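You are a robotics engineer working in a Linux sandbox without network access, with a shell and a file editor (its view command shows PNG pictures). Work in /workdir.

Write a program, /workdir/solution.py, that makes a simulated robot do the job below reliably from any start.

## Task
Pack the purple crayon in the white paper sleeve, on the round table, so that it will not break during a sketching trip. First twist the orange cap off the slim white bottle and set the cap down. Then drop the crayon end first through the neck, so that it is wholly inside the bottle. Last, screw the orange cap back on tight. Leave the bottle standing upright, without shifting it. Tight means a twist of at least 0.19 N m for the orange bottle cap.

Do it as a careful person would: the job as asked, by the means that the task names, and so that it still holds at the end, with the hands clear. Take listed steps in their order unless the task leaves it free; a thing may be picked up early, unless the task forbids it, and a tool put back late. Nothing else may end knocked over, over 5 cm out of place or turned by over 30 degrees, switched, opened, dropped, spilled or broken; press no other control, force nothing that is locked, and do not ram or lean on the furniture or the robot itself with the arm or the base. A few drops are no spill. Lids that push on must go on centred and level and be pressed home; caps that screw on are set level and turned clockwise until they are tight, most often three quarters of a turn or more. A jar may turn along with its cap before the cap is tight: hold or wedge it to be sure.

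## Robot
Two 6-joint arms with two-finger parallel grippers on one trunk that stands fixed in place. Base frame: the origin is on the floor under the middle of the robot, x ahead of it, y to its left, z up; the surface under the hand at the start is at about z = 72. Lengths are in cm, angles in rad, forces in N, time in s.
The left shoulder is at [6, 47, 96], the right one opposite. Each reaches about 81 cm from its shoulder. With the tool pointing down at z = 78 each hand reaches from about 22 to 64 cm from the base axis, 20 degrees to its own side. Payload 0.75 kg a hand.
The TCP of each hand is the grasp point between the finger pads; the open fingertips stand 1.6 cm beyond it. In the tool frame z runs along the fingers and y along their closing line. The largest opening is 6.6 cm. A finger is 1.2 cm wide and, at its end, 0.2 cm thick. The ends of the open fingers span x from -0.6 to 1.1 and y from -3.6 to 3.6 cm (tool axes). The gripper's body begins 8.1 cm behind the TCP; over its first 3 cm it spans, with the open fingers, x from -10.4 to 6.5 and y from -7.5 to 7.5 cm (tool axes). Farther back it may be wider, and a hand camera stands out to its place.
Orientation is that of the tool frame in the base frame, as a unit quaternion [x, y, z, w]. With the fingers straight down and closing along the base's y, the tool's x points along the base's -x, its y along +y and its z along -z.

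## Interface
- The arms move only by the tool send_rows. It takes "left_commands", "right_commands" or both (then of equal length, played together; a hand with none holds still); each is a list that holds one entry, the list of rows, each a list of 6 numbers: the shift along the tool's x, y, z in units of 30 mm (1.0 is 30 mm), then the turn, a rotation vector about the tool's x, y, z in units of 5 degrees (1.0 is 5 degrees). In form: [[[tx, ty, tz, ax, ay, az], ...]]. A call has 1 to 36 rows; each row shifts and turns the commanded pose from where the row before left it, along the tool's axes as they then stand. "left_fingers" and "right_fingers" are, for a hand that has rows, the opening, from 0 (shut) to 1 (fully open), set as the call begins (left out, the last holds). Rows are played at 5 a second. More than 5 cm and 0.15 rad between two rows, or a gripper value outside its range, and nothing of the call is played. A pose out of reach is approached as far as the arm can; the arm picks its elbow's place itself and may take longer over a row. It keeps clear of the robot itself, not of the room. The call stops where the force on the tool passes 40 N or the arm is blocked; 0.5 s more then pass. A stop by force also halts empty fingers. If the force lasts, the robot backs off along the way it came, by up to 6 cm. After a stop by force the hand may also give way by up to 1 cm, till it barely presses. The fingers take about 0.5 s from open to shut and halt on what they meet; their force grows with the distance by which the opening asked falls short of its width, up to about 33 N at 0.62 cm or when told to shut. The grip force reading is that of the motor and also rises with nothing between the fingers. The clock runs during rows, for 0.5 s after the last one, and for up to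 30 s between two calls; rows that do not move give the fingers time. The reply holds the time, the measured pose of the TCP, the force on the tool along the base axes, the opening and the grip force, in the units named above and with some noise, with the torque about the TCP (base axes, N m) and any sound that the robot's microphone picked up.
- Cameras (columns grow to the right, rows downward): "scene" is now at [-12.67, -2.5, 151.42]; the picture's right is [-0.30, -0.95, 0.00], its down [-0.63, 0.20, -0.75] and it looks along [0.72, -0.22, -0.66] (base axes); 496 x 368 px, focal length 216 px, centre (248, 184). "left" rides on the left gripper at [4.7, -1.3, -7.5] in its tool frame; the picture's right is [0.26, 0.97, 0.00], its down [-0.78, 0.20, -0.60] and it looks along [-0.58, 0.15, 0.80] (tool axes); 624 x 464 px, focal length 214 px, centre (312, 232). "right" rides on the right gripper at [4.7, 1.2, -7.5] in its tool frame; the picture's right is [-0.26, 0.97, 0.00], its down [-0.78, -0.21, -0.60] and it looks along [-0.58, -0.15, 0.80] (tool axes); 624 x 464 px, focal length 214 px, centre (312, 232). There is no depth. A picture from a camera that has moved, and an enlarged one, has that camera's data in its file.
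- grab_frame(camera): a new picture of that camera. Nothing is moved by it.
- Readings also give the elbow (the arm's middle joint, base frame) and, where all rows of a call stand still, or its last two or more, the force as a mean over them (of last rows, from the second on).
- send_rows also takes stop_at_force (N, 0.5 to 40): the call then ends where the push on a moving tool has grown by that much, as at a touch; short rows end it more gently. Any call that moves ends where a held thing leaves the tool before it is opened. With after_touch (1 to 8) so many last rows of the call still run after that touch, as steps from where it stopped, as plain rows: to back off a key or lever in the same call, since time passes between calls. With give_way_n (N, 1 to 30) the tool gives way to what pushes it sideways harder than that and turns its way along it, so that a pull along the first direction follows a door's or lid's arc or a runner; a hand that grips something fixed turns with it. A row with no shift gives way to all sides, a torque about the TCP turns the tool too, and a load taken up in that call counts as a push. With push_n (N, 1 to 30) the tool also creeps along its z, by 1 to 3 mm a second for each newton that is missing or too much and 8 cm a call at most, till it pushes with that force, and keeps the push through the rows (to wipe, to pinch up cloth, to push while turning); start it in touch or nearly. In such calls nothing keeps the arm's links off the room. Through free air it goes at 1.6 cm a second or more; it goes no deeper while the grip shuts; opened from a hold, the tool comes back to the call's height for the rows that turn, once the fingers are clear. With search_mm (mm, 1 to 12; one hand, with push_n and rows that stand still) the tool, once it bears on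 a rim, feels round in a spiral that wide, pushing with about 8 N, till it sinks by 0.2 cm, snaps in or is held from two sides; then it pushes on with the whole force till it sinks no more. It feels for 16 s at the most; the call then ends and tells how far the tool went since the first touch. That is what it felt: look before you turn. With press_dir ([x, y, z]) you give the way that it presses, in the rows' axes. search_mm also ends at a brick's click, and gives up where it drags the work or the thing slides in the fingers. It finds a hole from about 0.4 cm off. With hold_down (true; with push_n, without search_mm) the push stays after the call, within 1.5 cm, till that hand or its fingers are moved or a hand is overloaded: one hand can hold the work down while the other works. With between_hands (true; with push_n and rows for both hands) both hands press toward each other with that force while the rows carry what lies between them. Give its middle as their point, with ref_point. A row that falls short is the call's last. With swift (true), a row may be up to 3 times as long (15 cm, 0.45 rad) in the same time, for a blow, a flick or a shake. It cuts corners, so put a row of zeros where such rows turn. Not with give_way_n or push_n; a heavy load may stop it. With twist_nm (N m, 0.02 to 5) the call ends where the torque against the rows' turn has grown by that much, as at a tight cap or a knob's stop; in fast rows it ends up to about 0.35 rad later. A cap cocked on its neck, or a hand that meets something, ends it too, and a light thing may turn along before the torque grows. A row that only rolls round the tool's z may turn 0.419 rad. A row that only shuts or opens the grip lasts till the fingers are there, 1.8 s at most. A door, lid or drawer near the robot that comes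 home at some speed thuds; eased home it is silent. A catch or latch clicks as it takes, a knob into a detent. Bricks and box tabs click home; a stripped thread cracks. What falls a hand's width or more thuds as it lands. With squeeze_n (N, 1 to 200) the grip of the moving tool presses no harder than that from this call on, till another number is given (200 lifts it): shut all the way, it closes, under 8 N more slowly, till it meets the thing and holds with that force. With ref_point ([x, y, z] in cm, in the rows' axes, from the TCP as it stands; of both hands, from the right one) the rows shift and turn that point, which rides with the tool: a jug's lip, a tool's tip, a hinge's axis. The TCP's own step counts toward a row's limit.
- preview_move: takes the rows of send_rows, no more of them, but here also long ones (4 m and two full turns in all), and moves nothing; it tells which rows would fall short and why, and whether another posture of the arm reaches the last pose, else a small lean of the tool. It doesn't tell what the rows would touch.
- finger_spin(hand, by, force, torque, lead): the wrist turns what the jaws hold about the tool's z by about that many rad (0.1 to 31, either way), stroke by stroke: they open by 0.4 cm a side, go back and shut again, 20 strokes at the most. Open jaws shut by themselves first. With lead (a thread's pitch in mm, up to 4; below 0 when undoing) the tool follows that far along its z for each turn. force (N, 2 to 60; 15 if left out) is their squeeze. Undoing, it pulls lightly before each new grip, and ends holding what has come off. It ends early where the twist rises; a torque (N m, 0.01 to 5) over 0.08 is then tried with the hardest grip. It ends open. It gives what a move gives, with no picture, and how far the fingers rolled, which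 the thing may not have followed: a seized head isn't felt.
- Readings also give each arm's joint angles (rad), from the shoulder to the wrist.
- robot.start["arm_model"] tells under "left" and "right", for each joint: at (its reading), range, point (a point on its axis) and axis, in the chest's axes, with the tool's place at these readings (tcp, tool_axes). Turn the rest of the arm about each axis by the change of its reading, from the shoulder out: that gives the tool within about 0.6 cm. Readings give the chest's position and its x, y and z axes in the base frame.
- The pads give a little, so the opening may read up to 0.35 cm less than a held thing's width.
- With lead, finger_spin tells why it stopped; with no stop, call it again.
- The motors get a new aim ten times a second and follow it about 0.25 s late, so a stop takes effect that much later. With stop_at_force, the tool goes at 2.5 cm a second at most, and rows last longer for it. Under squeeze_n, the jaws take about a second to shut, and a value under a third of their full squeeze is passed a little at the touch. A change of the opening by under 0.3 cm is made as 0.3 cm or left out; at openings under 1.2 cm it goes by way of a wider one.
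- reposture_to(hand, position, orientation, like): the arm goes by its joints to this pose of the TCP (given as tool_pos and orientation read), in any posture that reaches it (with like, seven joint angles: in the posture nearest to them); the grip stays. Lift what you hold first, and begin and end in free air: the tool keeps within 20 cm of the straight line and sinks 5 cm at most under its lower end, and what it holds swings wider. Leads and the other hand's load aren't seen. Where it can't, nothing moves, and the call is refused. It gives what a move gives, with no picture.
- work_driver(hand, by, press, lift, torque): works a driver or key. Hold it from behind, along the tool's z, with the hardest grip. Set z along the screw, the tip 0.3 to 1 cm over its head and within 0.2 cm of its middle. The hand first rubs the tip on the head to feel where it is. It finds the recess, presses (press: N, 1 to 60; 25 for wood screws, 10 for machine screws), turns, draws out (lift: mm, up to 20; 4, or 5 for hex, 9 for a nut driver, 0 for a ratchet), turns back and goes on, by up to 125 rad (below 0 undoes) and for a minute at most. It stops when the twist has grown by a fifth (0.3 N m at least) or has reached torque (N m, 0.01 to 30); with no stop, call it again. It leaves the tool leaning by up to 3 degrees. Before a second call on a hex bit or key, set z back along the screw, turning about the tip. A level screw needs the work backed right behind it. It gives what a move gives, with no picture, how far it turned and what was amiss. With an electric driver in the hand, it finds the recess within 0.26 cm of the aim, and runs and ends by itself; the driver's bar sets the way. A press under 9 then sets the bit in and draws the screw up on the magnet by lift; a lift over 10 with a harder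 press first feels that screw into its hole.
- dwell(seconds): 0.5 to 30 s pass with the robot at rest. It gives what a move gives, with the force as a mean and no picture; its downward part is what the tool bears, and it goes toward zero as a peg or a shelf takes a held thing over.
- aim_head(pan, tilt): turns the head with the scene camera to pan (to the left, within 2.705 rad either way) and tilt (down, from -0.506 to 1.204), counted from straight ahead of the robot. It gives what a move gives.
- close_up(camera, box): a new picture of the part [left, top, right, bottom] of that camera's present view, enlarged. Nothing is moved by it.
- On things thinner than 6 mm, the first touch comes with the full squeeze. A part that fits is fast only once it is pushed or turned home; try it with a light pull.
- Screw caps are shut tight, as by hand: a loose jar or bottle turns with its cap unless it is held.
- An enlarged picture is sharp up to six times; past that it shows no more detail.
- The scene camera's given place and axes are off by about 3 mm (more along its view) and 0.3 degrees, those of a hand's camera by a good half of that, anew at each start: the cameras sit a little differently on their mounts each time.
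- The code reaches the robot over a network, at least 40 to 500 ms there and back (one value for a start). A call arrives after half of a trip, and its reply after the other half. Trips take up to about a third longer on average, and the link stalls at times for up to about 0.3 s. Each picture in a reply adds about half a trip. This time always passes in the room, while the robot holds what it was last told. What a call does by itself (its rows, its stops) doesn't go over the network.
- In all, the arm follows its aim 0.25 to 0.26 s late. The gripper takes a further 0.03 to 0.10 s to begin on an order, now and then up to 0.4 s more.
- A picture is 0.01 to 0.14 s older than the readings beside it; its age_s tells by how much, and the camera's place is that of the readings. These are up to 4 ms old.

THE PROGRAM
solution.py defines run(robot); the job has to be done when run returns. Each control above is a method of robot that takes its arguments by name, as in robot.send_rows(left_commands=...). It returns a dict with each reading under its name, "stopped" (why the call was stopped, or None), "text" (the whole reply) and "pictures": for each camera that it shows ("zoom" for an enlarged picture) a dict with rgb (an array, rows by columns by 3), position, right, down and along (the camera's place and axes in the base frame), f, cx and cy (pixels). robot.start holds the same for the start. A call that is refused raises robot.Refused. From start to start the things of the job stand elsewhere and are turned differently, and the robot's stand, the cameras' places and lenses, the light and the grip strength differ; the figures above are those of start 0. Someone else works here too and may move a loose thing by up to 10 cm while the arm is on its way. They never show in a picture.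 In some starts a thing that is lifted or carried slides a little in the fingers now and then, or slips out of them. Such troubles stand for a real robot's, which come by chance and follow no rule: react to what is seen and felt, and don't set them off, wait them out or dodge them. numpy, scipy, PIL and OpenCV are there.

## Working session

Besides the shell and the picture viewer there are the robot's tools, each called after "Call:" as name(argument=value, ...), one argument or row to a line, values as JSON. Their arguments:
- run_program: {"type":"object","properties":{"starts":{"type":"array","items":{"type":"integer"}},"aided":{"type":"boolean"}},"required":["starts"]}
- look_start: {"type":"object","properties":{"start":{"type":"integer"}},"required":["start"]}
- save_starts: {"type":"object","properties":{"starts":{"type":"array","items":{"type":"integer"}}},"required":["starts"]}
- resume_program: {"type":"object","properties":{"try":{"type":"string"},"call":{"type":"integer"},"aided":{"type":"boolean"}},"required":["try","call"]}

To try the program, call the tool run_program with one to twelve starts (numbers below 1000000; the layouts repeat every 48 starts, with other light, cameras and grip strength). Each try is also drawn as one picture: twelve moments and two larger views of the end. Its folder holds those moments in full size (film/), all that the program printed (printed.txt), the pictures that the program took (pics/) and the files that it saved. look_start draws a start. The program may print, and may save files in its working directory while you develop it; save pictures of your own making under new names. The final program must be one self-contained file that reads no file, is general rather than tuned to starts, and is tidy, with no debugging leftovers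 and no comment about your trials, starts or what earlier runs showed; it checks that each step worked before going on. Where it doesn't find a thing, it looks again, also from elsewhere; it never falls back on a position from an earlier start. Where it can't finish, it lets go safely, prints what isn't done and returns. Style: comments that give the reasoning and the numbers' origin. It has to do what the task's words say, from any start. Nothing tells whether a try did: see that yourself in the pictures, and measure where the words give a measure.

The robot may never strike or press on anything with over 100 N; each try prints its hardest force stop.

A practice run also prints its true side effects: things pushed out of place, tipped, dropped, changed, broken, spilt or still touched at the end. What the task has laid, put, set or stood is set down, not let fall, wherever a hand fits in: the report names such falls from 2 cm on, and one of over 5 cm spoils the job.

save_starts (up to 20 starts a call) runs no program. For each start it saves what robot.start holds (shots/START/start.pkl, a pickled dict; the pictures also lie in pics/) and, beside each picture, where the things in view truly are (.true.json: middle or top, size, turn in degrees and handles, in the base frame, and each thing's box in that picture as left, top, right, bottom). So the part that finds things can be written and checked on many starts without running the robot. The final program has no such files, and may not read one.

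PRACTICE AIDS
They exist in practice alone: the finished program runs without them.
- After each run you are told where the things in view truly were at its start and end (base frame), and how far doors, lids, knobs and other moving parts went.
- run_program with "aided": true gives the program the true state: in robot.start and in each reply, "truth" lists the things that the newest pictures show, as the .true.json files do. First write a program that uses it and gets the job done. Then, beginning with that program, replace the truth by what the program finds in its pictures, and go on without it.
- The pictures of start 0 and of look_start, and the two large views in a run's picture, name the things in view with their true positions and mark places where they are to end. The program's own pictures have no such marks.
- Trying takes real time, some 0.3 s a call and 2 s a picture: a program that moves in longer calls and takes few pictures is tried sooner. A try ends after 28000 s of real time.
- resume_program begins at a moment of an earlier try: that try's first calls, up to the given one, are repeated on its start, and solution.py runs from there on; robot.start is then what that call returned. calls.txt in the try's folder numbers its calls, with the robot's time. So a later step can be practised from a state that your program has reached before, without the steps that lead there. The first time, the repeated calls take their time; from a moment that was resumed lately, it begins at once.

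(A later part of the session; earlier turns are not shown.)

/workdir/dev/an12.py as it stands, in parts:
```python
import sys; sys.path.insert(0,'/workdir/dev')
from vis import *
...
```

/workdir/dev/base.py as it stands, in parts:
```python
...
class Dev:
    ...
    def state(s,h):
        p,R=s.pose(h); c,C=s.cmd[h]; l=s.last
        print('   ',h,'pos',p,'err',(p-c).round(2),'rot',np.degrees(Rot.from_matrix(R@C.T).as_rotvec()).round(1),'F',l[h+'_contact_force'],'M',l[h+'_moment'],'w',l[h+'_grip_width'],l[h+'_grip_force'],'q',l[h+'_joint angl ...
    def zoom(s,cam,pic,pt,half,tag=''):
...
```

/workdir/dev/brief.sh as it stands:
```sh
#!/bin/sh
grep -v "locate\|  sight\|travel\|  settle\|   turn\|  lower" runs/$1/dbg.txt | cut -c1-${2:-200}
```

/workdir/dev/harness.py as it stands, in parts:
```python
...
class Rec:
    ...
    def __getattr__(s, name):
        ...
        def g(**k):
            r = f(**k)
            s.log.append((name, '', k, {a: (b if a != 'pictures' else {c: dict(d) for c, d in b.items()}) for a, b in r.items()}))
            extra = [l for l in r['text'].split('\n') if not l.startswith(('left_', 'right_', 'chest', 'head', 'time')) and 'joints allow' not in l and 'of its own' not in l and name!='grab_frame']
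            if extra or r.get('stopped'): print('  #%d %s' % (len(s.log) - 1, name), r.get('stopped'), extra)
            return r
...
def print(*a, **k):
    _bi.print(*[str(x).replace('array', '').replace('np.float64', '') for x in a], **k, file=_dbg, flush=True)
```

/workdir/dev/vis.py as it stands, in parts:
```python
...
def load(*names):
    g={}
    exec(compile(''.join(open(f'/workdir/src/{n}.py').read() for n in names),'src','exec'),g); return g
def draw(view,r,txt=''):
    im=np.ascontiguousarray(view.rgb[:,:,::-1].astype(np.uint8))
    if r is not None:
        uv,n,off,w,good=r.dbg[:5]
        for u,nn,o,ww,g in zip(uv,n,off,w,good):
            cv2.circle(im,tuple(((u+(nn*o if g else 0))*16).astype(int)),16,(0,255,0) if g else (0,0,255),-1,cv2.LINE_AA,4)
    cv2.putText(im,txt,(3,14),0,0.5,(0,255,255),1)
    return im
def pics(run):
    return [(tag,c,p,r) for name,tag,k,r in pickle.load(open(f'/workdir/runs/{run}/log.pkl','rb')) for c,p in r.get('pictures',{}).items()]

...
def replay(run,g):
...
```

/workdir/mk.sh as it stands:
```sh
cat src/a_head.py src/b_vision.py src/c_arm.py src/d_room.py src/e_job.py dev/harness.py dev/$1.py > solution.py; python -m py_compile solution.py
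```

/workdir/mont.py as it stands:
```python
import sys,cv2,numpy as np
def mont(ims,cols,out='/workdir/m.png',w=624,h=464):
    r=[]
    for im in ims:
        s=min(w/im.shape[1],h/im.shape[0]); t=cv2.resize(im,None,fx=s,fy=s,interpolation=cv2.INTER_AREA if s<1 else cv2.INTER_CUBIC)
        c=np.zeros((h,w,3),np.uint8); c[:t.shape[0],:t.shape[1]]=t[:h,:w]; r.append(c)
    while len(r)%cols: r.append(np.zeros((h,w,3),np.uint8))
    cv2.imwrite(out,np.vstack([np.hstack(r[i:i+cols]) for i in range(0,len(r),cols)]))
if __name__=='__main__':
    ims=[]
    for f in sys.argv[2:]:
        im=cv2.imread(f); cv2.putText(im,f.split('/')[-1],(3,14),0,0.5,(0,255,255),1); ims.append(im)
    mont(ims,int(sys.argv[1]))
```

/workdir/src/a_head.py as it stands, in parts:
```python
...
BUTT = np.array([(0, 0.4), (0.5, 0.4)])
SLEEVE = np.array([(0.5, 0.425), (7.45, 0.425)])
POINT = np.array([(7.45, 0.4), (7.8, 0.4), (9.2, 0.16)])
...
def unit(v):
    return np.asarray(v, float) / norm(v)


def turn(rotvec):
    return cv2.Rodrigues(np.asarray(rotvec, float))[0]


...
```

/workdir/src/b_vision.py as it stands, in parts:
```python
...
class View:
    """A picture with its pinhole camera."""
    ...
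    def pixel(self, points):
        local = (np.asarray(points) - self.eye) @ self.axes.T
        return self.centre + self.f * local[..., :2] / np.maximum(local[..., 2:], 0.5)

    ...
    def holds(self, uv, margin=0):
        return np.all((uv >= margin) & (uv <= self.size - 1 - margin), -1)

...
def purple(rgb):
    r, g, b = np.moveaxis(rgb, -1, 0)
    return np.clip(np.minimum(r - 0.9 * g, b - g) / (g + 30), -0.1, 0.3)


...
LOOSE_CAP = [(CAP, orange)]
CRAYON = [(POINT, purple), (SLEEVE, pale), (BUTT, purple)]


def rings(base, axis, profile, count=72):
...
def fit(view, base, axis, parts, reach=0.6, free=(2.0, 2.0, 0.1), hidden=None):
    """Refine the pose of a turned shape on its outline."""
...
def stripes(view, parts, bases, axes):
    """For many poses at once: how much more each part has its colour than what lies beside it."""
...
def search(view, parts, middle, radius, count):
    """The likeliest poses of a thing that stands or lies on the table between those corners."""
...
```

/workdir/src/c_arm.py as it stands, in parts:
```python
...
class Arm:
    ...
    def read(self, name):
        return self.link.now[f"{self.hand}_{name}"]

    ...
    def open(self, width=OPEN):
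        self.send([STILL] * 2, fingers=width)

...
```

View /workdir/runs/023_start0/film.png

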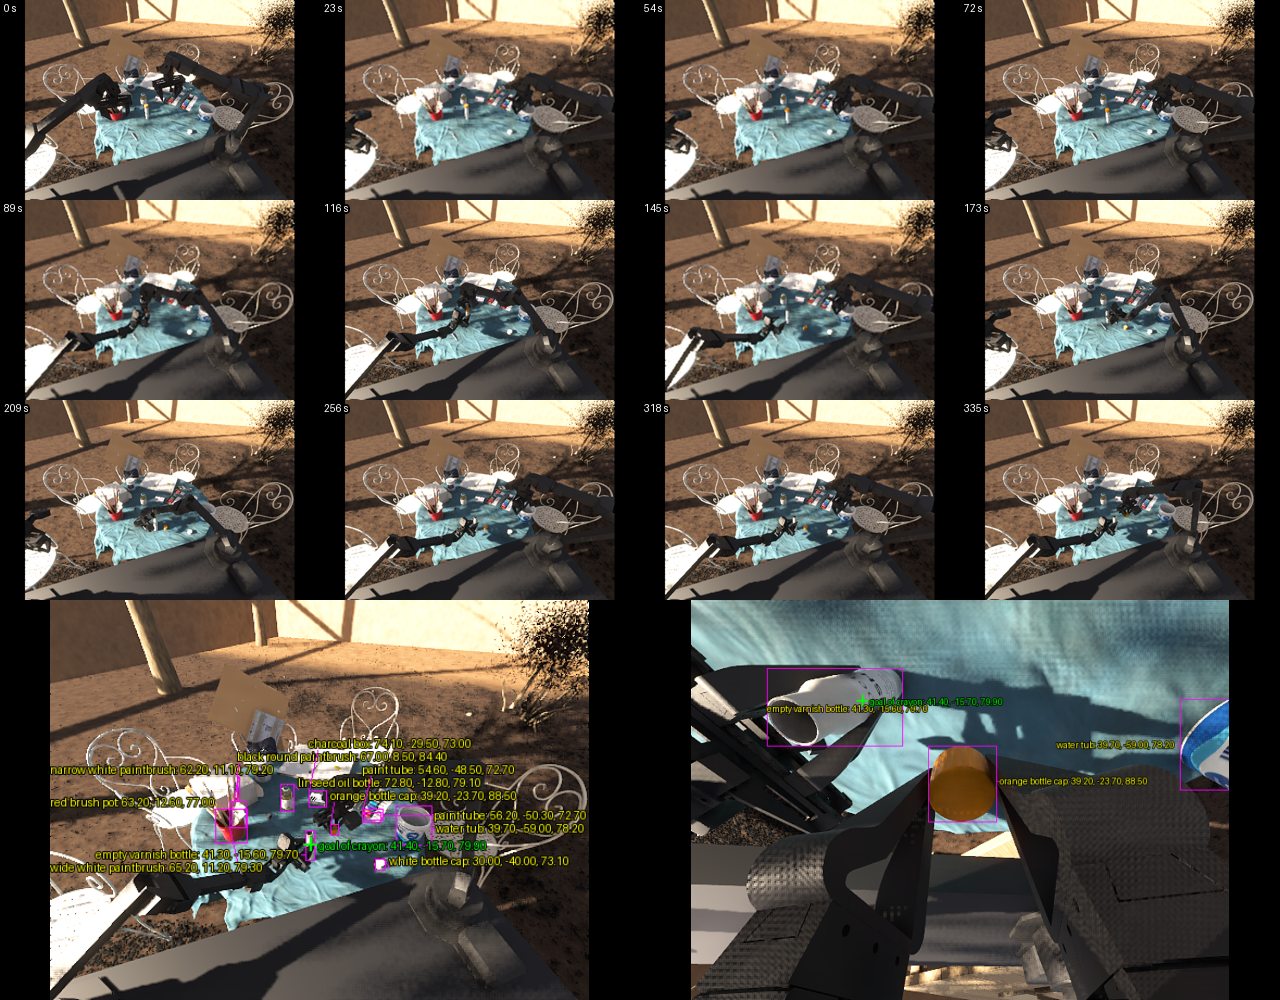

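```bash
cd /workdir && sed -i "s/l.startswith(('left_', 'right_', 'chest', 'head', 'time'))/l.startswith(('left_', 'right_', 'chest', 'head', 'time', 'stops so'))/" dev/harness.py; grep -n -B6 "#94" runs/023_start0/dbg.txt | cut -c1-150; for s in 1 3 6; do echo "=== $s"; dev/brief.sh 023_start$s 170 | grep -v "truth\|^#\|  see"; grep "   turn" runs/023_start$s/dbg.txt | awk '{printf "%s:%s ", $2,$4}'; echo; done
```

```text
61-   truth [('empty ', [49.4, -12.0, 79.5], -53.0, 0), ('orange', [49.4, -12.0, 87.0], 67.0, 0), ('crayon', [39.4, 1.5, 72.4], 23.0, 0)]
62-#86 lifted right t 115.5 pos [ 49.   -11.95  88.64] F [3.1, 3.9, -1.2] M [-0.11, 0.25, -0.03] w 2.98 32.5 q [0.684, 0.813, 0.0, 0.88, -0.005, 1.445
63-#86  left t 115.5 pos [ 49.14 -11.92  81.6 ] F [-0.8, 0.9, 1.6] M [0.05, 0.0, -0.01] w 2.63 33.6 q [0.918, 1.161, 0.0, 1.07, 0.04, -0.518, 0.033]
64-   truth [('empty ', [49.4, -12.0, 79.5], -53.0, 0), ('orange', [49.3, -12.1, 87.8], 67.0, 0), ('crayon', [39.4, 1.5, 72.4], 23.0, 0)]
65-  travel right [ 0.62  0.47  1.88 -0.    0.78 -2.8 ] lift (0, 6)
66-    lower 0.5 [ 0.04 -0.    0.11] [1.2, -0.2, 13.1]
67:  #94 send_rows stopped in row 5 (right hand): the force on the tool passed its limit at 40 N (the readings are from after the stop); the commanded
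=== 1
== done take the cap off
grasp right 0.5755209 22 -1 6.288317089876921
  in hand 0 0 [[5.06, -0.05, 3.57], [-3.34, -0.07, -0.17]] [0.   0.97 1.  ] [ 52.16 -12.33  79.89] 0.68
   refused [0.64 0.13 1.87 0.21 0.49 0.78] [ 0.79 -0.64  2.73  0.04 -0.15 -0.05]
  in hand 0 0 [[5.27, -0.0, 3.4], [-3.08, -0.0, -0.47]] [0.   0.21 1.  ] [ 32.08 -21.71  94.01] 0.68
  neck (([ 0.07, -0.06,  0.01]), ([0.19, 0.02]))
  in hand 0 0 [[5.19, 0.07, 3.34], [-3.14, 0.05, -0.57]] [0.   0.15 1.  ] [ 37.68 -16.12  92.91] 0.68
  #113 send_rows None ['heard: thud']
  look in 2.6 [-0.21 -0.21 15.96]
== done drop the crayon in
  seat 0 [-0.02  0.01  2.12] [ 0.2 -0.1] off [-1.39 -1.58  0.01] 18.76 [ 37.85 -16.39  72.09] [-0.7  0.8] [0.98] [0.82 0.49]
  seat 1 [-0.07  0.03  2.01] [ 0.3 -0.2] off [-0.06  0.04 -0.  ] 15.84 [ 37.85 -16.34  72.09] [-0.6  0.8] [0.92] [0.79 0.  ]
  seat 2 [-0.18 -0.01  2.16] [ 0.5 -0.6] off [-0.39 -0.09 -0.  ] 15.74 [ 37.95 -16.23  72.  ] [-0.3  0.8] [0.77] [0.81 0.  ]
  seat 3 [-0.11 -0.04  2.12] [ 0.9 -1.4] off [-0.02  0.12 -0.  ] 15.79 [ 37.92 -16.23  72.  ] [-0.3  0.9] [0.87] [0.75 0.  ]
  seat 4 [-0.18  0.03  2.13] [ 1.2 -1.9] off [ 0.08  0.08 -0.  ] 15.75 [ 37.9  -16.25  72.01] [-0.3  0.8] [0.86] [0.79 0.  ]
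  seat 5 [-0.17  0.05  2.14] [ 1.5 -2.4] off [ 0.04  0.03 -0.  ] 15.76 [ 37.89 -16.27  72.02] [-0.3  0.8] [0.84] [0.75 0.  ]
  seat 6 [-0.29  0.05  2.19] [ 1.8 -2.9] off [-0.1  -0.16  0.  ] 15.61 [ 37.93 -16.25  72.  ] [-0.1  0.9] [0.83] [0.84 0.  ]
  seat 7 [-0.25  0.04  2.2 ] [ 2.2 -3.2] off [-0.03 -0.01  0.  ] 15.83 [ 37.92 -16.27  72.  ] [-0.1  0.9] [0.84] [0.76 0.  ]
recap: the cap does not go over the neck
  seat 0 [-0.11  0.01  2.01] [-0.   0.3] off [-1.7  -1.89  0.04] 18.82 [ 37.86 -16.43  72.02] [0.3 1.1] [0.98] [0.61 0.72]
  seat 1 [-0.13  0.02  1.91] [0.1 0.5] off [ 0.13 -0.06  0.  ] 15.77 [ 37.87 -16.34  72.05] [0.3 1.1] [0.96] [0.76 0.  ]
  seat 2 [-0.13  0.02  1.91] [0.2 0.7] off [ 0.07 -0.01 -0.  ] 15.77 [ 37.87 -16.34  72.07] [0.4 1.1] [0.97] [0.72 0.  ]
== done screw the cap on tight
The crayon is packed and the cap is tight.
0.30:0.10 0.60:0.02 0.90:0.12 1.20:0.10 1.50:0.15 1.58:0.03 1.88:0.05 2.18:0.05 2.48:0.03 2.78:0.03 3.08:0.11 3.38:0.05 3.68:0.07 3.98:0.06 4.28:0.03 4.58:0.30 4.66:0.39 
=== 3
== done take the cap off
grasp left 0.82742816 30 -1 8.484376634852751
  in hand 0 0 [[4.93, -0.05, 3.79], [-2.83, -0.14, -1.15]] [0.   0.95 1.  ] [48.87  6.62 80.23] 0.68
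  in hand 0 0 [[4.84, 0.03, 3.83], [-2.77, -0.03, -1.34]] [0.   0.52 0.93] [43.53 -6.93 92.1 ] 0.68
  neck (([-0.24,  0.33,  0.02]), ([0.77, 0.17]))
  in hand 0 0 [[4.84, 0.09, 3.85], [-2.74, -0.02, -1.37]] [0.   0.72 0.93] [ 48.2  -13.34  92.65] 0.68
  #130 send_rows None ['heard: thud']
  look in 2.6 [ 0.24 -0.1  15.98]
== done drop the crayon in
  seat 0 [0.09 0.05 1.76] [ 0.5 -0.7] off [-1.53 -1.68  0.04] 19.28 [ 47.92 -13.53  72.13] [0.3 1.2] [1.] [0.62 0.36]
  seat 1 [0.03 0.03 1.75] [ 0.7 -1. ] off [-0.07  0.21 -0.  ] 15.96 [ 47.85 -13.58  72.17] [0.6 1.1] [1.] [0.85 0.  ]
  seat 2 [0.01 0.04 1.74] [ 0.8 -1. ] off [ 0.04  0.09 -0.  ] 15.73 [ 47.84 -13.58  72.19] [0.6 1. ] [1.] [0.84 0.  ]
== done screw the cap on tight
The crayon is packed and the cap is tight.
0.30:0.09 0.60:0.06 0.90:0.06 1.20:0.08 1.50:0.07 1.80:0.04 2.10:0.05 2.40:0.02 2.70:0.10 3.00:0.02 3.30:0.12 3.60:0.06 3.90:0.09 4.20:0.01 4.50:0.32 4.58:0.34 4.66:0.40 
=== 6
== done take the cap off
grasp right 1.9355469 22 1 3.6899721565300334
  in hand 0 0 [[-2.91, -0.05, -0.1], [5.5, -0.09, 3.63]] [0.91 0.96 0.  ] [52.64 -0.96 79.54] 0.73
  in hand 0 0 [[-2.78, 0.14, 0.04], [5.57, 0.08, 3.9]] [0.81 0.08 0.  ] [ 34.87 -16.68  93.94] 0.73
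  neck (([-0.02,  0.23,  0.1 ]), ([0.98, 0.14]))
  in hand 2 0.25 [[-0.96, 0.29, 1.08], [8.08, -0.2, 2.69]] [0.83 0.06 0.  ] [ 39.6  -11.86  90.77] 0.73
  neck (([-0.03,  0.23,  0.04]), ([0., 1.]))
  in hand -1 -0.25 [[-2.42, 0.02, 0.41], [5.68, -0.03, 4.77]] [0.91 0.09 0.  ] [ 41.09 -10.62  94.4 ] 0.73
  neck None
  in hand 0 0 [[-2.47, -0.06, 0.38], [5.63, -0.01, 4.73]] [0.87 0.07 0.  ] [ 40.21 -11.22  92.81] 0.73
  #137 send_rows None ['heard: thud']
  look in 2.6 [-0.18 -0.11 16.07]
== done drop the crayon in
  seat 0 [-0.02 -0.08  2.01] [ 0.1 -0.5] off [-1.29 -1.91 -0.01] 18.91 [ 40.31 -11.17  72.19] [-1.3  0.6] [0.99] [0.69 0.46]
  seat 1 [-0.08 -0.07  1.97] [ 0.3 -0.9] off [-0.03 -0.05 -0.  ] 15.88 [ 40.25 -11.18  72.19] [-1.2  0.6] [1.] [0.77 0.  ]
== done screw the cap on tight
The crayon is packed and the cap is tight.
0.30:0.01 0.60:0.12 0.90:0.12 1.20:0.02 1.50:0.06 1.80:0.08 2.10:0.12 2.40:0.08 2.70:0.14 3.00:0.12 3.30:0.13 3.60:0.15 3.68:0.09 3.98:0.11 4.28:0.07 4.58:0.32 4.66:0.33 4.74:0.41 
```

```bash
cd /workdir && cat > dev/show.py <<'E'
"""show.py run cols call call ... : pictures of those calls"""
import sys; sys.path.insert(0,'/workdir/dev')
from vis import *
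ims=[];cache={}
for a in sys.argv[2:]:
    if '_' in a: run=a; log=pickle.load(open(f'/workdir/runs/{run}/log.pkl','rb')); continue
    for c,p in log[int(a)][3]['pictures'].items():
        im=np.ascontiguousarray(p['rgb'][:,:,::-1]); cv2.putText(im,f'{run} {a}',(3,14),0,0.5,(0,255,255),1); ims.append(im)
mont(ims,int(sys.argv[1]),w=468,h=348)
E
python - <<'E'
import pickle
for s in (0,1,3,6):
    log=pickle.load(open(f'/workdir/runs/023_start{s}/log.pkl','rb'))
    print(s,[(i,k['camera'][0]) for i,(n,_,k,r) in enumerate(log) if n in('close_up','grab_frame') and k['camera']!='scene' and i>100])
E
```

```text
0 [(113, 'l'), (115, 'l'), (146, 'r'), (148, 'r'), (156, 'r'), (160, 'r'), (161, 'r'), (163, 'r'), (164, 'r'), (167, 'r'), (168, 'r'), (171, 'r'), (173, 'r'), (182, 'r'), (197, 'r'), (218, 'r'), (240, 'r'), (242, 'r')]
1 [(105, 'r'), (106, 'r'), (110, 'r'), (112, 'r'), (121, 'r'), (135, 'r'), (137, 'r'), (144, 'r'), (146, 'r'), (150, 'r'), (152, 'r'), (154, 'r'), (156, 'r'), (160, 'r'), (162, 'r'), (192, 'r'), (194, 'r'), (201, 'r'), (203, 'r'), (205, 'r')]
3 [(108, 'l'), (110, 'l'), (118, 'l'), (121, 'l'), (122, 'l'), (127, 'l'), (129, 'l'), (137, 'r'), (151, 'r'), (153, 'r'), (160, 'r'), (162, 'r'), (164, 'r')]
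6 [(108, 'r'), (110, 'r'), (119, 'r'), (123, 'r'), (124, 'r'), (127, 'r'), (128, 'r'), (130, 'r'), (131, 'r'), (134, 'r'), (136, 'r'), (145, 'r'), (159, 'r'), (161, 'r'), (168, 'r'), (170, 'r')]
```

```bash
cd /workdir && python dev/show.py 4 023_start0 160 163 164 182 023_start1 106 110 152 121 023_start3 121 122 127 137 023_start6 123 127 128 145
```

```text
(no output)
```

View /workdir/m.png

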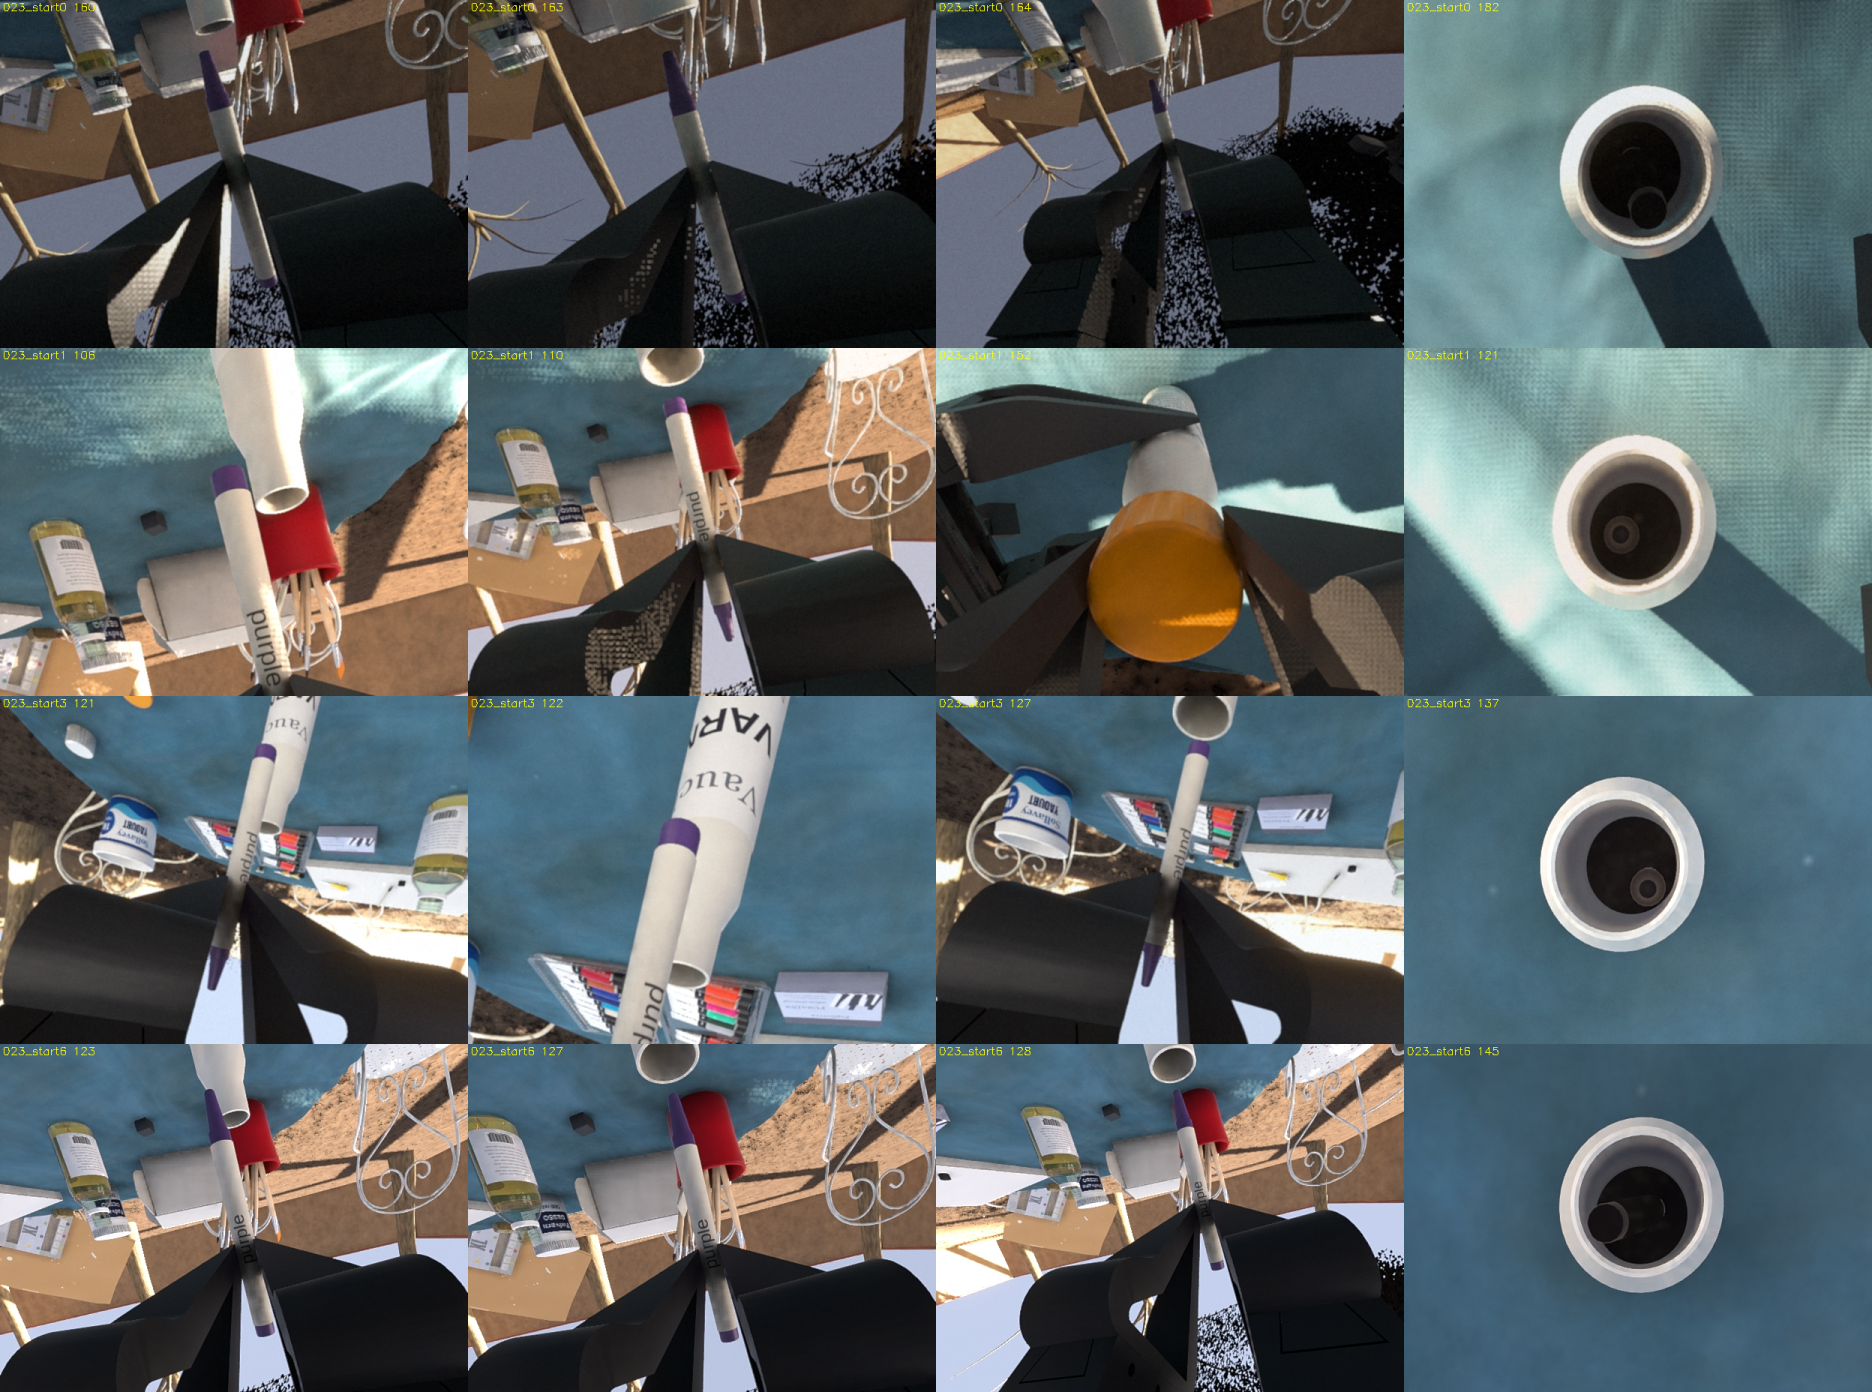

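```bash
cd /workdir && grep -A1 "  seat \|seated\|cap picked" runs/023_start1/dbg.txt | grep -v "^--" | sed "s/('crayon.*//" | cut -c1-170; python - <<'E'
import sys; sys.path.insert(0,'dev')
from vis import *
ims=[]
for r,i in(('023_start0',182),('023_start1',121),('023_start3',137),('023_start6',145)):
    p=pickle.load(open(f'runs/{r}/log.pkl','rb'))[i][3]['pictures']['zoom']; im=p['rgb'][232-110:232+110,312-130:312+130]
    print(p['f'],im[100:120,120:140].mean((0,1)),im[100:120,120:140].std((0,1)))
    ims.append(np.clip(im[:,:,::-1]*4.,0,255).astype(np.uint8))
mont(ims,4,w=468,h=396)
E
```

```text
#139 cap picked right t 211.9 pos [ 44.12 -29.57  74.09] F [-5.5, -3.5, 0.0] M [0.16, -0.25, -0.04] w 2.92 29.1 q [0.438, 0.616, 0.0, 1.833, -0.035, 0.635, -2.803]
   truth [('empty ', [38.5, -16.4, 79.6], 166.0, 0), ('orange', [44.8, -29.8, 73.3], -94.0, 1), 
  seat 0 [-0.02  0.01  2.12] [ 0.2 -0.1] off [-1.39 -1.58  0.01] 18.76 [ 37.85 -16.39  72.09] [-0.7  0.8] [0.98] [0.82 0.49]
   truth [('empty ', [38.5, -16.4, 79.6], 166.0, 0), ('orange', [37.1, -18.0, 92.1], -75.0, 1), 
  seat 1 [-0.07  0.03  2.01] [ 0.3 -0.2] off [-0.06  0.04 -0.  ] 15.84 [ 37.85 -16.34  72.09] [-0.6  0.8] [0.92] [0.79 0.  ]
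   truth [('empty ', [38.5, -16.4, 79.6], 166.0, 0), ('orange', [38.5, -16.4, 89.2], -73.0, 1), 
#147 seated 14.65 right t 223.1 pos [ 38.11 -15.68  88.76] F [4.6, 4.7, 14.7] M [-0.48, 0.35, -0.06] w 2.92 28.8 q [0.792, 0.389, 0.0, 1.63, -0.059, 1.038, -2.803]
   truth [('empty ', [38.7, -16.3, 79.5], 166.0, 0), ('orange', [39.0, -16.0, 88.1], -73.0, 4), 
  seat 2 [-0.18 -0.01  2.16] [ 0.5 -0.6] off [-0.39 -0.09 -0.  ] 15.74 [ 37.95 -16.23  72.  ] [-0.3  0.8] [0.77] [0.81 0.  ]
   truth [('empty ', [38.7, -16.3, 79.5], 166.0, 0), ('orange', [38.5, -16.3, 89.2], -74.0, 6), 
  seat 3 [-0.11 -0.04  2.12] [ 0.9 -1.4] off [-0.02  0.12 -0.  ] 15.79 [ 37.92 -16.23  72.  ] [-0.3  0.9] [0.87] [0.75 0.  ]
   truth [('empty ', [38.7, -16.4, 79.5], 166.0, 0), ('orange', [38.8, -16.1, 89.2], -74.0, 7), 
  seat 4 [-0.18  0.03  2.13] [ 1.2 -1.9] off [ 0.08  0.08 -0.  ] 15.75 [ 37.9  -16.25  72.01] [-0.3  0.8] [0.86] [0.79 0.  ]
   truth [('empty ', [38.6, -16.4, 79.5], 166.0, 0), ('orange', [38.9, -16.2, 89.2], -74.0, 6), 
  seat 5 [-0.17  0.05  2.14] [ 1.5 -2.4] off [ 0.04  0.03 -0.  ] 15.76 [ 37.89 -16.27  72.02] [-0.3  0.8] [0.84] [0.75 0.  ]
   truth [('empty ', [38.6, -16.4, 79.5], 166.0, 0), ('orange', [38.8, -16.2, 89.2], -74.0, 7), 
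#157 seated 14.52 right t 234.8 pos [ 38.33 -15.58  88.67] F [1.2, 1.8, 10.8] M [0.03, 0.01, -0.03] w 2.92 29.0 q [0.787, 0.401, 0.0, 1.613, -0.052, 1.052, -2.801]
   truth [('empty ', [38.7, -16.3, 79.5], 165.0, 1), ('orange', [39.2, -15.9, 88.0], -74.0, 8), 
  seat 6 [-0.29  0.05  2.19] [ 1.8 -2.9] off [-0.1  -0.16  0.  ] 15.61 [ 37.93 -16.25  72.  ] [-0.1  0.9] [0.83] [0.84 0.  ]
   truth [('empty ', [38.7, -16.3, 79.5], 165.0, 0), ('orange', [38.9, -16.3, 89.1], -74.0, 10), 
  seat 7 [-0.25  0.04  2.2 ] [ 2.2 -3.2] off [-0.03 -0.01  0.  ] 15.83 [ 37.92 -16.27  72.  ] [-0.1  0.9] [0.84] [0.76 0.  ]
   truth [('empty ', [38.7, -16.3, 79.5], 165.0, 0), ('orange', [38.9, -16.2, 89.3], -74.0, 10), 
#163 seated 14.44 right t 242.5 pos [ 38.46 -15.62  88.64] F [7.4, 8.5, 13.6] M [-0.48, 0.46, -0.05] w 2.92 28.3 q [0.785, 0.412, 0.0, 1.597, -0.056, 1.072, -2.798]
   truth [('empty ', [38.8, -16.3, 79.5], 165.0, 1), ('orange', [39.3, -15.9, 88.0], -74.0, 10), 
#196 cap picked right t 298.0 pos [ 44.29 -29.55  74.04] F [-2.0, -1.7, -0.3] M [-0.03, 0.05, -0.03] w 2.94 28.9 q [0.438, 0.621, 0.0, 1.822, -0.038, 0.641, -2.789]
   truth [('empty ', [38.7, -16.4, 79.6], 167.0, 1), ('orange', [44.9, -29.8, 73.4], -96.0, 2), 
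  seat 0 [-0.11  0.01  2.01] [-0.   0.3] off [-1.7  -1.89  0.04] 18.82 [ 37.86 -16.43  72.02] [0.3 1.1] [0.98] [0.61 0.72]
   truth [('empty ', [38.7, -16.4, 79.5], 167.0, 1), ('orange', [37.1, -18.2, 92.1], -77.0, 2), 
  seat 1 [-0.13  0.02  1.91] [0.1 0.5] off [ 0.13 -0.06  0.  ] 15.77 [ 37.87 -16.34  72.05] [0.3 1.1] [0.96] [0.76 0.  ]
   truth [('empty ', [38.7, -16.4, 79.5], 167.0, 1), ('orange', [39.0, -16.4, 89.1], -76.0, 1), 
  seat 2 [-0.13  0.02  1.91] [0.2 0.7] off [ 0.07 -0.01 -0.  ] 15.77 [ 37.87 -16.34  72.07] [0.4 1.1] [0.97] [0.72 0.  ]
   truth [('empty ', [38.7, -16.4, 79.5], 167.0, 1), ('orange', [38.9, -16.3, 89.1], -76.0, 1), 
#206 seated 13.60 right t 311.1 pos [ 38.19 -15.91  87.57] F [-1.4, -1.5, 3.0] M [-0.05, 0.1, -0.04] w 2.94 28.5 q [0.784, 0.426, 0.0, 1.611, -0.052, 1.061, -2.798]
   truth [('empty ', [38.8, -16.3, 79.5], 167.0, 1), ('orange', [38.9, -16.3, 86.9], -76.0, 1), 
1270.4 [7.855 6.575 5.112] [2.528 2.47  2.403]
1270.4 [32.278 26.288 21.148] [10.081  8.705  7.762]
1281.4 [37.398 32.133 30.277] [15.925 14.21  13.126]
1281.4 [19.815 17.44  16.275] [3.416 3.287 2.59 ]
```

View /workdir/m.png

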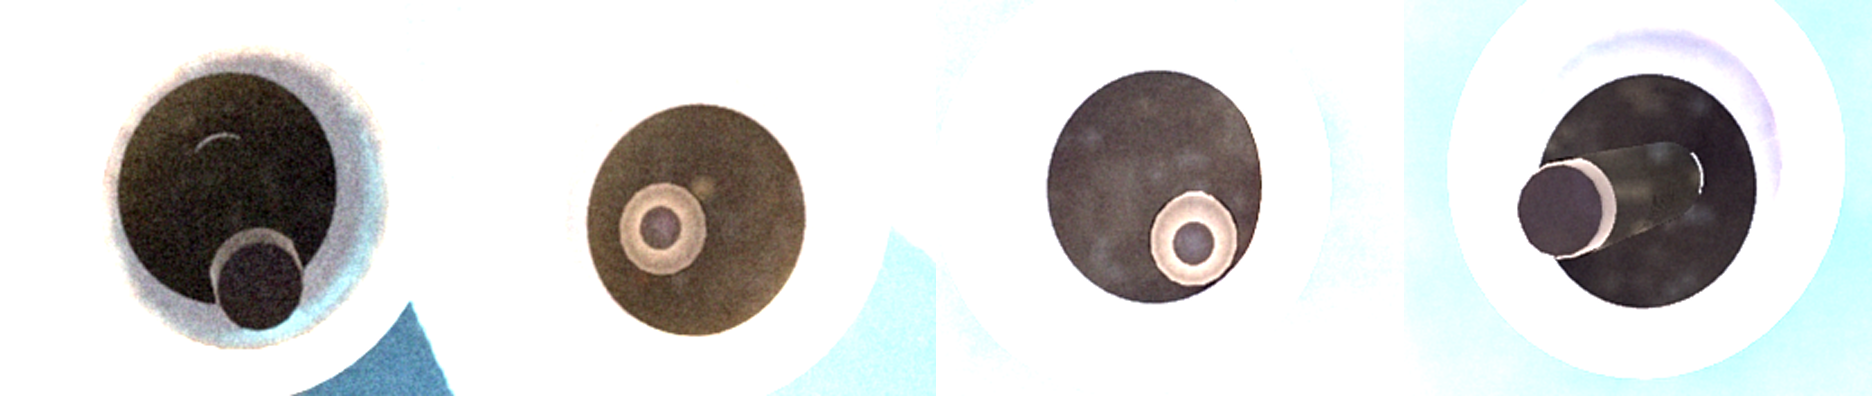

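```bash
cd /workdir && python - <<'E'
p='src/b_vision.py'; s=open(p).read()
def rep(a,b):
    global s
    assert s.count(a)==1,(s.count(a),a)
    s=s.replace(a,b)
rep("np.minimum(r - 0.9 * g, b - g) / (g + 30), -0.1, 0.3)\n","np.minimum(r - 0.9 * g, b - np.maximum(g, 0.6 * r)) / (g + 30), -0.1, 0.3)\n\n\ndef unpurple(rgb):\n    return -np.maximum(purple(rgb), 0)\n")
rep("CRAYON = [(POINT, purple), (SLEEVE, pale), (BUTT, purple)]\n","CRAYON = [(POINT, purple), (SLEEVE, pale), (BUTT, purple)]\nHELD_CRAYON = [(POINT, purple), (SLEEVE, unpurple), (BUTT, purple)]\n")
s+='''

def locate_held(view, butt, axis, place, across):
    """The crayon's pose between the pads, where it may have slid or swivelled about the line across them."""
    slide, lift, side, swivel = np.mgrid[-2.4:2.5:0.15, -0.6:0.7:0.2, -0.15:0.2:0.15, -0.48:0.5:0.04].reshape(4, -1, 1)
    spins = Rotation.from_rotvec(swivel * across)
    bases = place + spins.apply(butt - place + slide * axis + lift * np.cross(axis, across) + side * across)
    axes = spins.apply(axis)
    change = np.sqrt(slide ** 2 + (2 * lift) ** 2 + (5 * swivel) ** 2)[:, 0]
    best = np.argmax(stripes(view, CRAYON[::2], bases, axes) - 0.01 * change)
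    seen = fit(view, bases[best], axes[best], HELD_CRAYON, 0.2, (0.5, 0.5, 0.1))
    return seen
'''
open(p,'w').write(s)
E
cat > dev/an19.py <<'E'
import sys,time,re; sys.path.insert(0,'dev')
from vis import *
g=load('a_head','b_vision','c_arm'); globals().update(g)
np.set_printoptions(precision=2,suppress=True)
rng=np.random.default_rng(0); ims=[]
for run in sys.argv[1:]:
    link,arms,T,it=replay(run,g); ref=None
    txt=open(f'runs/{run}/dbg.txt').read()
    first=np.array(eval(re.search(r'in hand.*?(\[\[.*?\]\])',txt).group(1)))
    for i,name,k,r in it:
        if name=='close_up' and k['camera']!='scene' and 0.5<link.now[k['camera']+'_grip_width']<0.9:
            arm=arms[k['camera']]; view=View(r['pictures']['zoom']); P,A=arm.pose
            L=first if ref is None else ref
            if not view.holds(view.pixel(P+L@A.T)).all(): continue
            out=[]
            for trial in range(3):
                spin=turn(rng.uniform(-.3,.3)*A[:,1]*(trial>0)); ax=spin@A@unit(L[1]-L[0]); b=P+spin@A@L[0]+ax*rng.uniform(-1.5,1.5)*(trial>0)
                t=time.time(); s=locate_held(view,b,ax,P,A[:,1]); t=time.time()-t
                ends=np.array([A.T@(s.base+d*s.axis-P) for d in(0,9.2)])
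                if ref is None: ref=L=ends; print(run,'ref',ref.ravel(),'first',first.ravel())
                out.append((ends-ref).ravel())
                if trial==0: s0=s
            print('  ',i,out[0],np.abs(out[1:]).max(1),s0.share,np.array([stripes(view,[p],s0.base[None],s0.axis[None])[0] for p in CRAYON[::2]]),round(t,2))
            ims.append(draw(view,s0,f'{run} {i}'))
mont(ims[:20],5,w=374,h=278)
E
python dev/an19.py 021_start13 021_start26 023_start0 023_start1 023_start3 023_start6
```

```text
021_start13 ref [-3.55 -0.07 -0.27  4.84 -0.04  3.51] first [-3.66  0.02 -0.35  4.82  0.01  3.22]
   98 [0. 0. 0. 0. 0. 0.] [0.14 0.15] [0.97 0.06 0.92] [0.3  0.15] 0.12
   107 [-0.33 -0.05  0.35 -0.23 -0.09  0.11] [0.58 0.3 ] [0.88 0.12 1.  ] [0.19 0.06] 0.11
   111 [-0.27 -0.08  0.23 -0.2  -0.08  0.09] [0.27 0.36] [0.86 0.07 1.  ] [0.2  0.07] 0.11
021_start26 ref [ 4.65  0.2   4.24 -3.19  0.22 -0.58] first [ 4.69  0.07  3.9  -3.08  0.09 -1.02]
   118 [0. 0. 0. 0. 0. 0.] [0.04 0.06] [0.93 0.03 1.  ] [0.15 0.18] 0.12
   123 [-0.08 -0.1   0.46 -0.32 -0.06  0.88] [0.48 0.38] [0.52 0.   1.  ] [0.1  0.16] 0.12
   128 [-0.01 -0.11  0.44  0.21 -0.1   0.1 ] [0.44 0.45] [1.   0.06 1.  ] [0.13 0.15] 0.1
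023_start0 ref [-4.61  0.01 -0.18  3.73 -0.14  3.71] first [-4.91 -0.    0.06  3.97 -0.05  2.48]
   156 [0. 0. 0. 0. 0. 0.] [0.87 0.99] [0.65 0.   0.58] [0.21 0.04] 0.12
   160 [-0.35  0.12  0.75  0.06  0.03 -0.29] [0.77 0.8 ] [0.9  0.07 0.8 ] [0.18 0.03] 0.12
   163 [0.19 0.24 0.25 0.13 0.   0.36] [0.77 0.68] [0.75 0.01 0.75] [0.12 0.02] 0.1
   164 [-0.35  0.22  0.64 -0.    0.07 -0.22] [0.65 0.56] [0.72 0.07 0.71] [0.11 0.05] 0.1
   167 [-0.09  0.22  0.57  0.19  0.09 -0.09] [0.28 0.38] [0.76 0.02 0.91] [0.14 0.04] 0.1
   168 [0.05 0.23 0.31 0.17 0.04 0.04] [0.47 0.48] [0.78 0.   0.71] [0.14 0.04] 0.1
   171 [-0.01  0.21  0.48  0.03 -0.01  0.37] [0.49 0.45] [0.86 0.02 0.83] [0.17 0.03] 0.11
023_start1 ref [ 5.09 -0.05  3.67 -3.54 -0.12  0.48] first [ 5.06 -0.05  3.57 -3.34 -0.07 -0.17]
   100 [0. 0. 0. 0. 0. 0.] [0.29 0.19] [0.78 0.03 0.93] [0.22 0.19] 0.12
   105 [ 0.22  0.05 -0.2   0.16  0.03 -0.03] [0.33 0.32] [0.83 0.07 0.93] [0.12 0.16] 0.12
   110 [ 0.15  0.14 -0.37 -0.03  0.07  0.15] [0.16 0.41] [0.73 0.01 1.  ] [0.12 0.21] 0.12
023_start3 ref [ 5.17  0.05  4.3  -2.61 -0.03 -0.61] first [ 4.93 -0.05  3.79 -2.83 -0.14 -1.15]
   118 [0. 0. 0. 0. 0. 0.] [0.53 0.17] [0.81 0.05 1.  ] [0.18 0.17] 0.11
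   121 [-0.08  0.1   0.09 -0.05  0.11  0.05] [0.21 0.19] [0.92 0.01 0.86] [0.14 0.11] 0.11
   127 [-0.08  0.15  0.14 -0.06  0.17  0.11] [0.28 0.17] [0.88 0.01 0.86] [0.13 0.16] 0.11
023_start6 ref [-2.6   0.01 -0.06  5.63 -0.11  4.05] first [-2.91 -0.05 -0.1   5.5  -0.09  3.63]
   119 [0. 0. 0. 0. 0. 0.] [0.24 0.04] [0.97 0.06 0.75] [0.3 0.1] 0.11
   123 [ 0.19  0.12  0.01 -0.    0.17  0.37] [0.56 0.53] [0.79 0.05 0.92] [0.23 0.08] 0.11
   127 [ 0.19  0.14 -0.02  0.05  0.19  0.26] [0.5  0.52] [0.77 0.05 0.92] [0.27 0.1 ] 0.11
   128 [ 0.06  0.11  0.09 -0.03  0.19  0.27] [0.3  0.47] [0.71 0.14 0.67] [0.25 0.1 ] 0.11
   130 [ 0.37  0.16 -0.28 -0.04  0.14  0.46] [0.36 0.49] [0.87 0.09 0.9 ] [0.17 0.16] 0.11
   131 [-0.03  0.08  0.23  0.05  0.19  0.07] [0.65 0.42] [0.95 0.09 0.71] [0.18 0.1 ] 0.11
   134 [ 0.    0.08  0.2  -0.01  0.18  0.23] [0.48 0.5 ] [0.9 0.1 1. ] [0.25 0.09] 0.11
```

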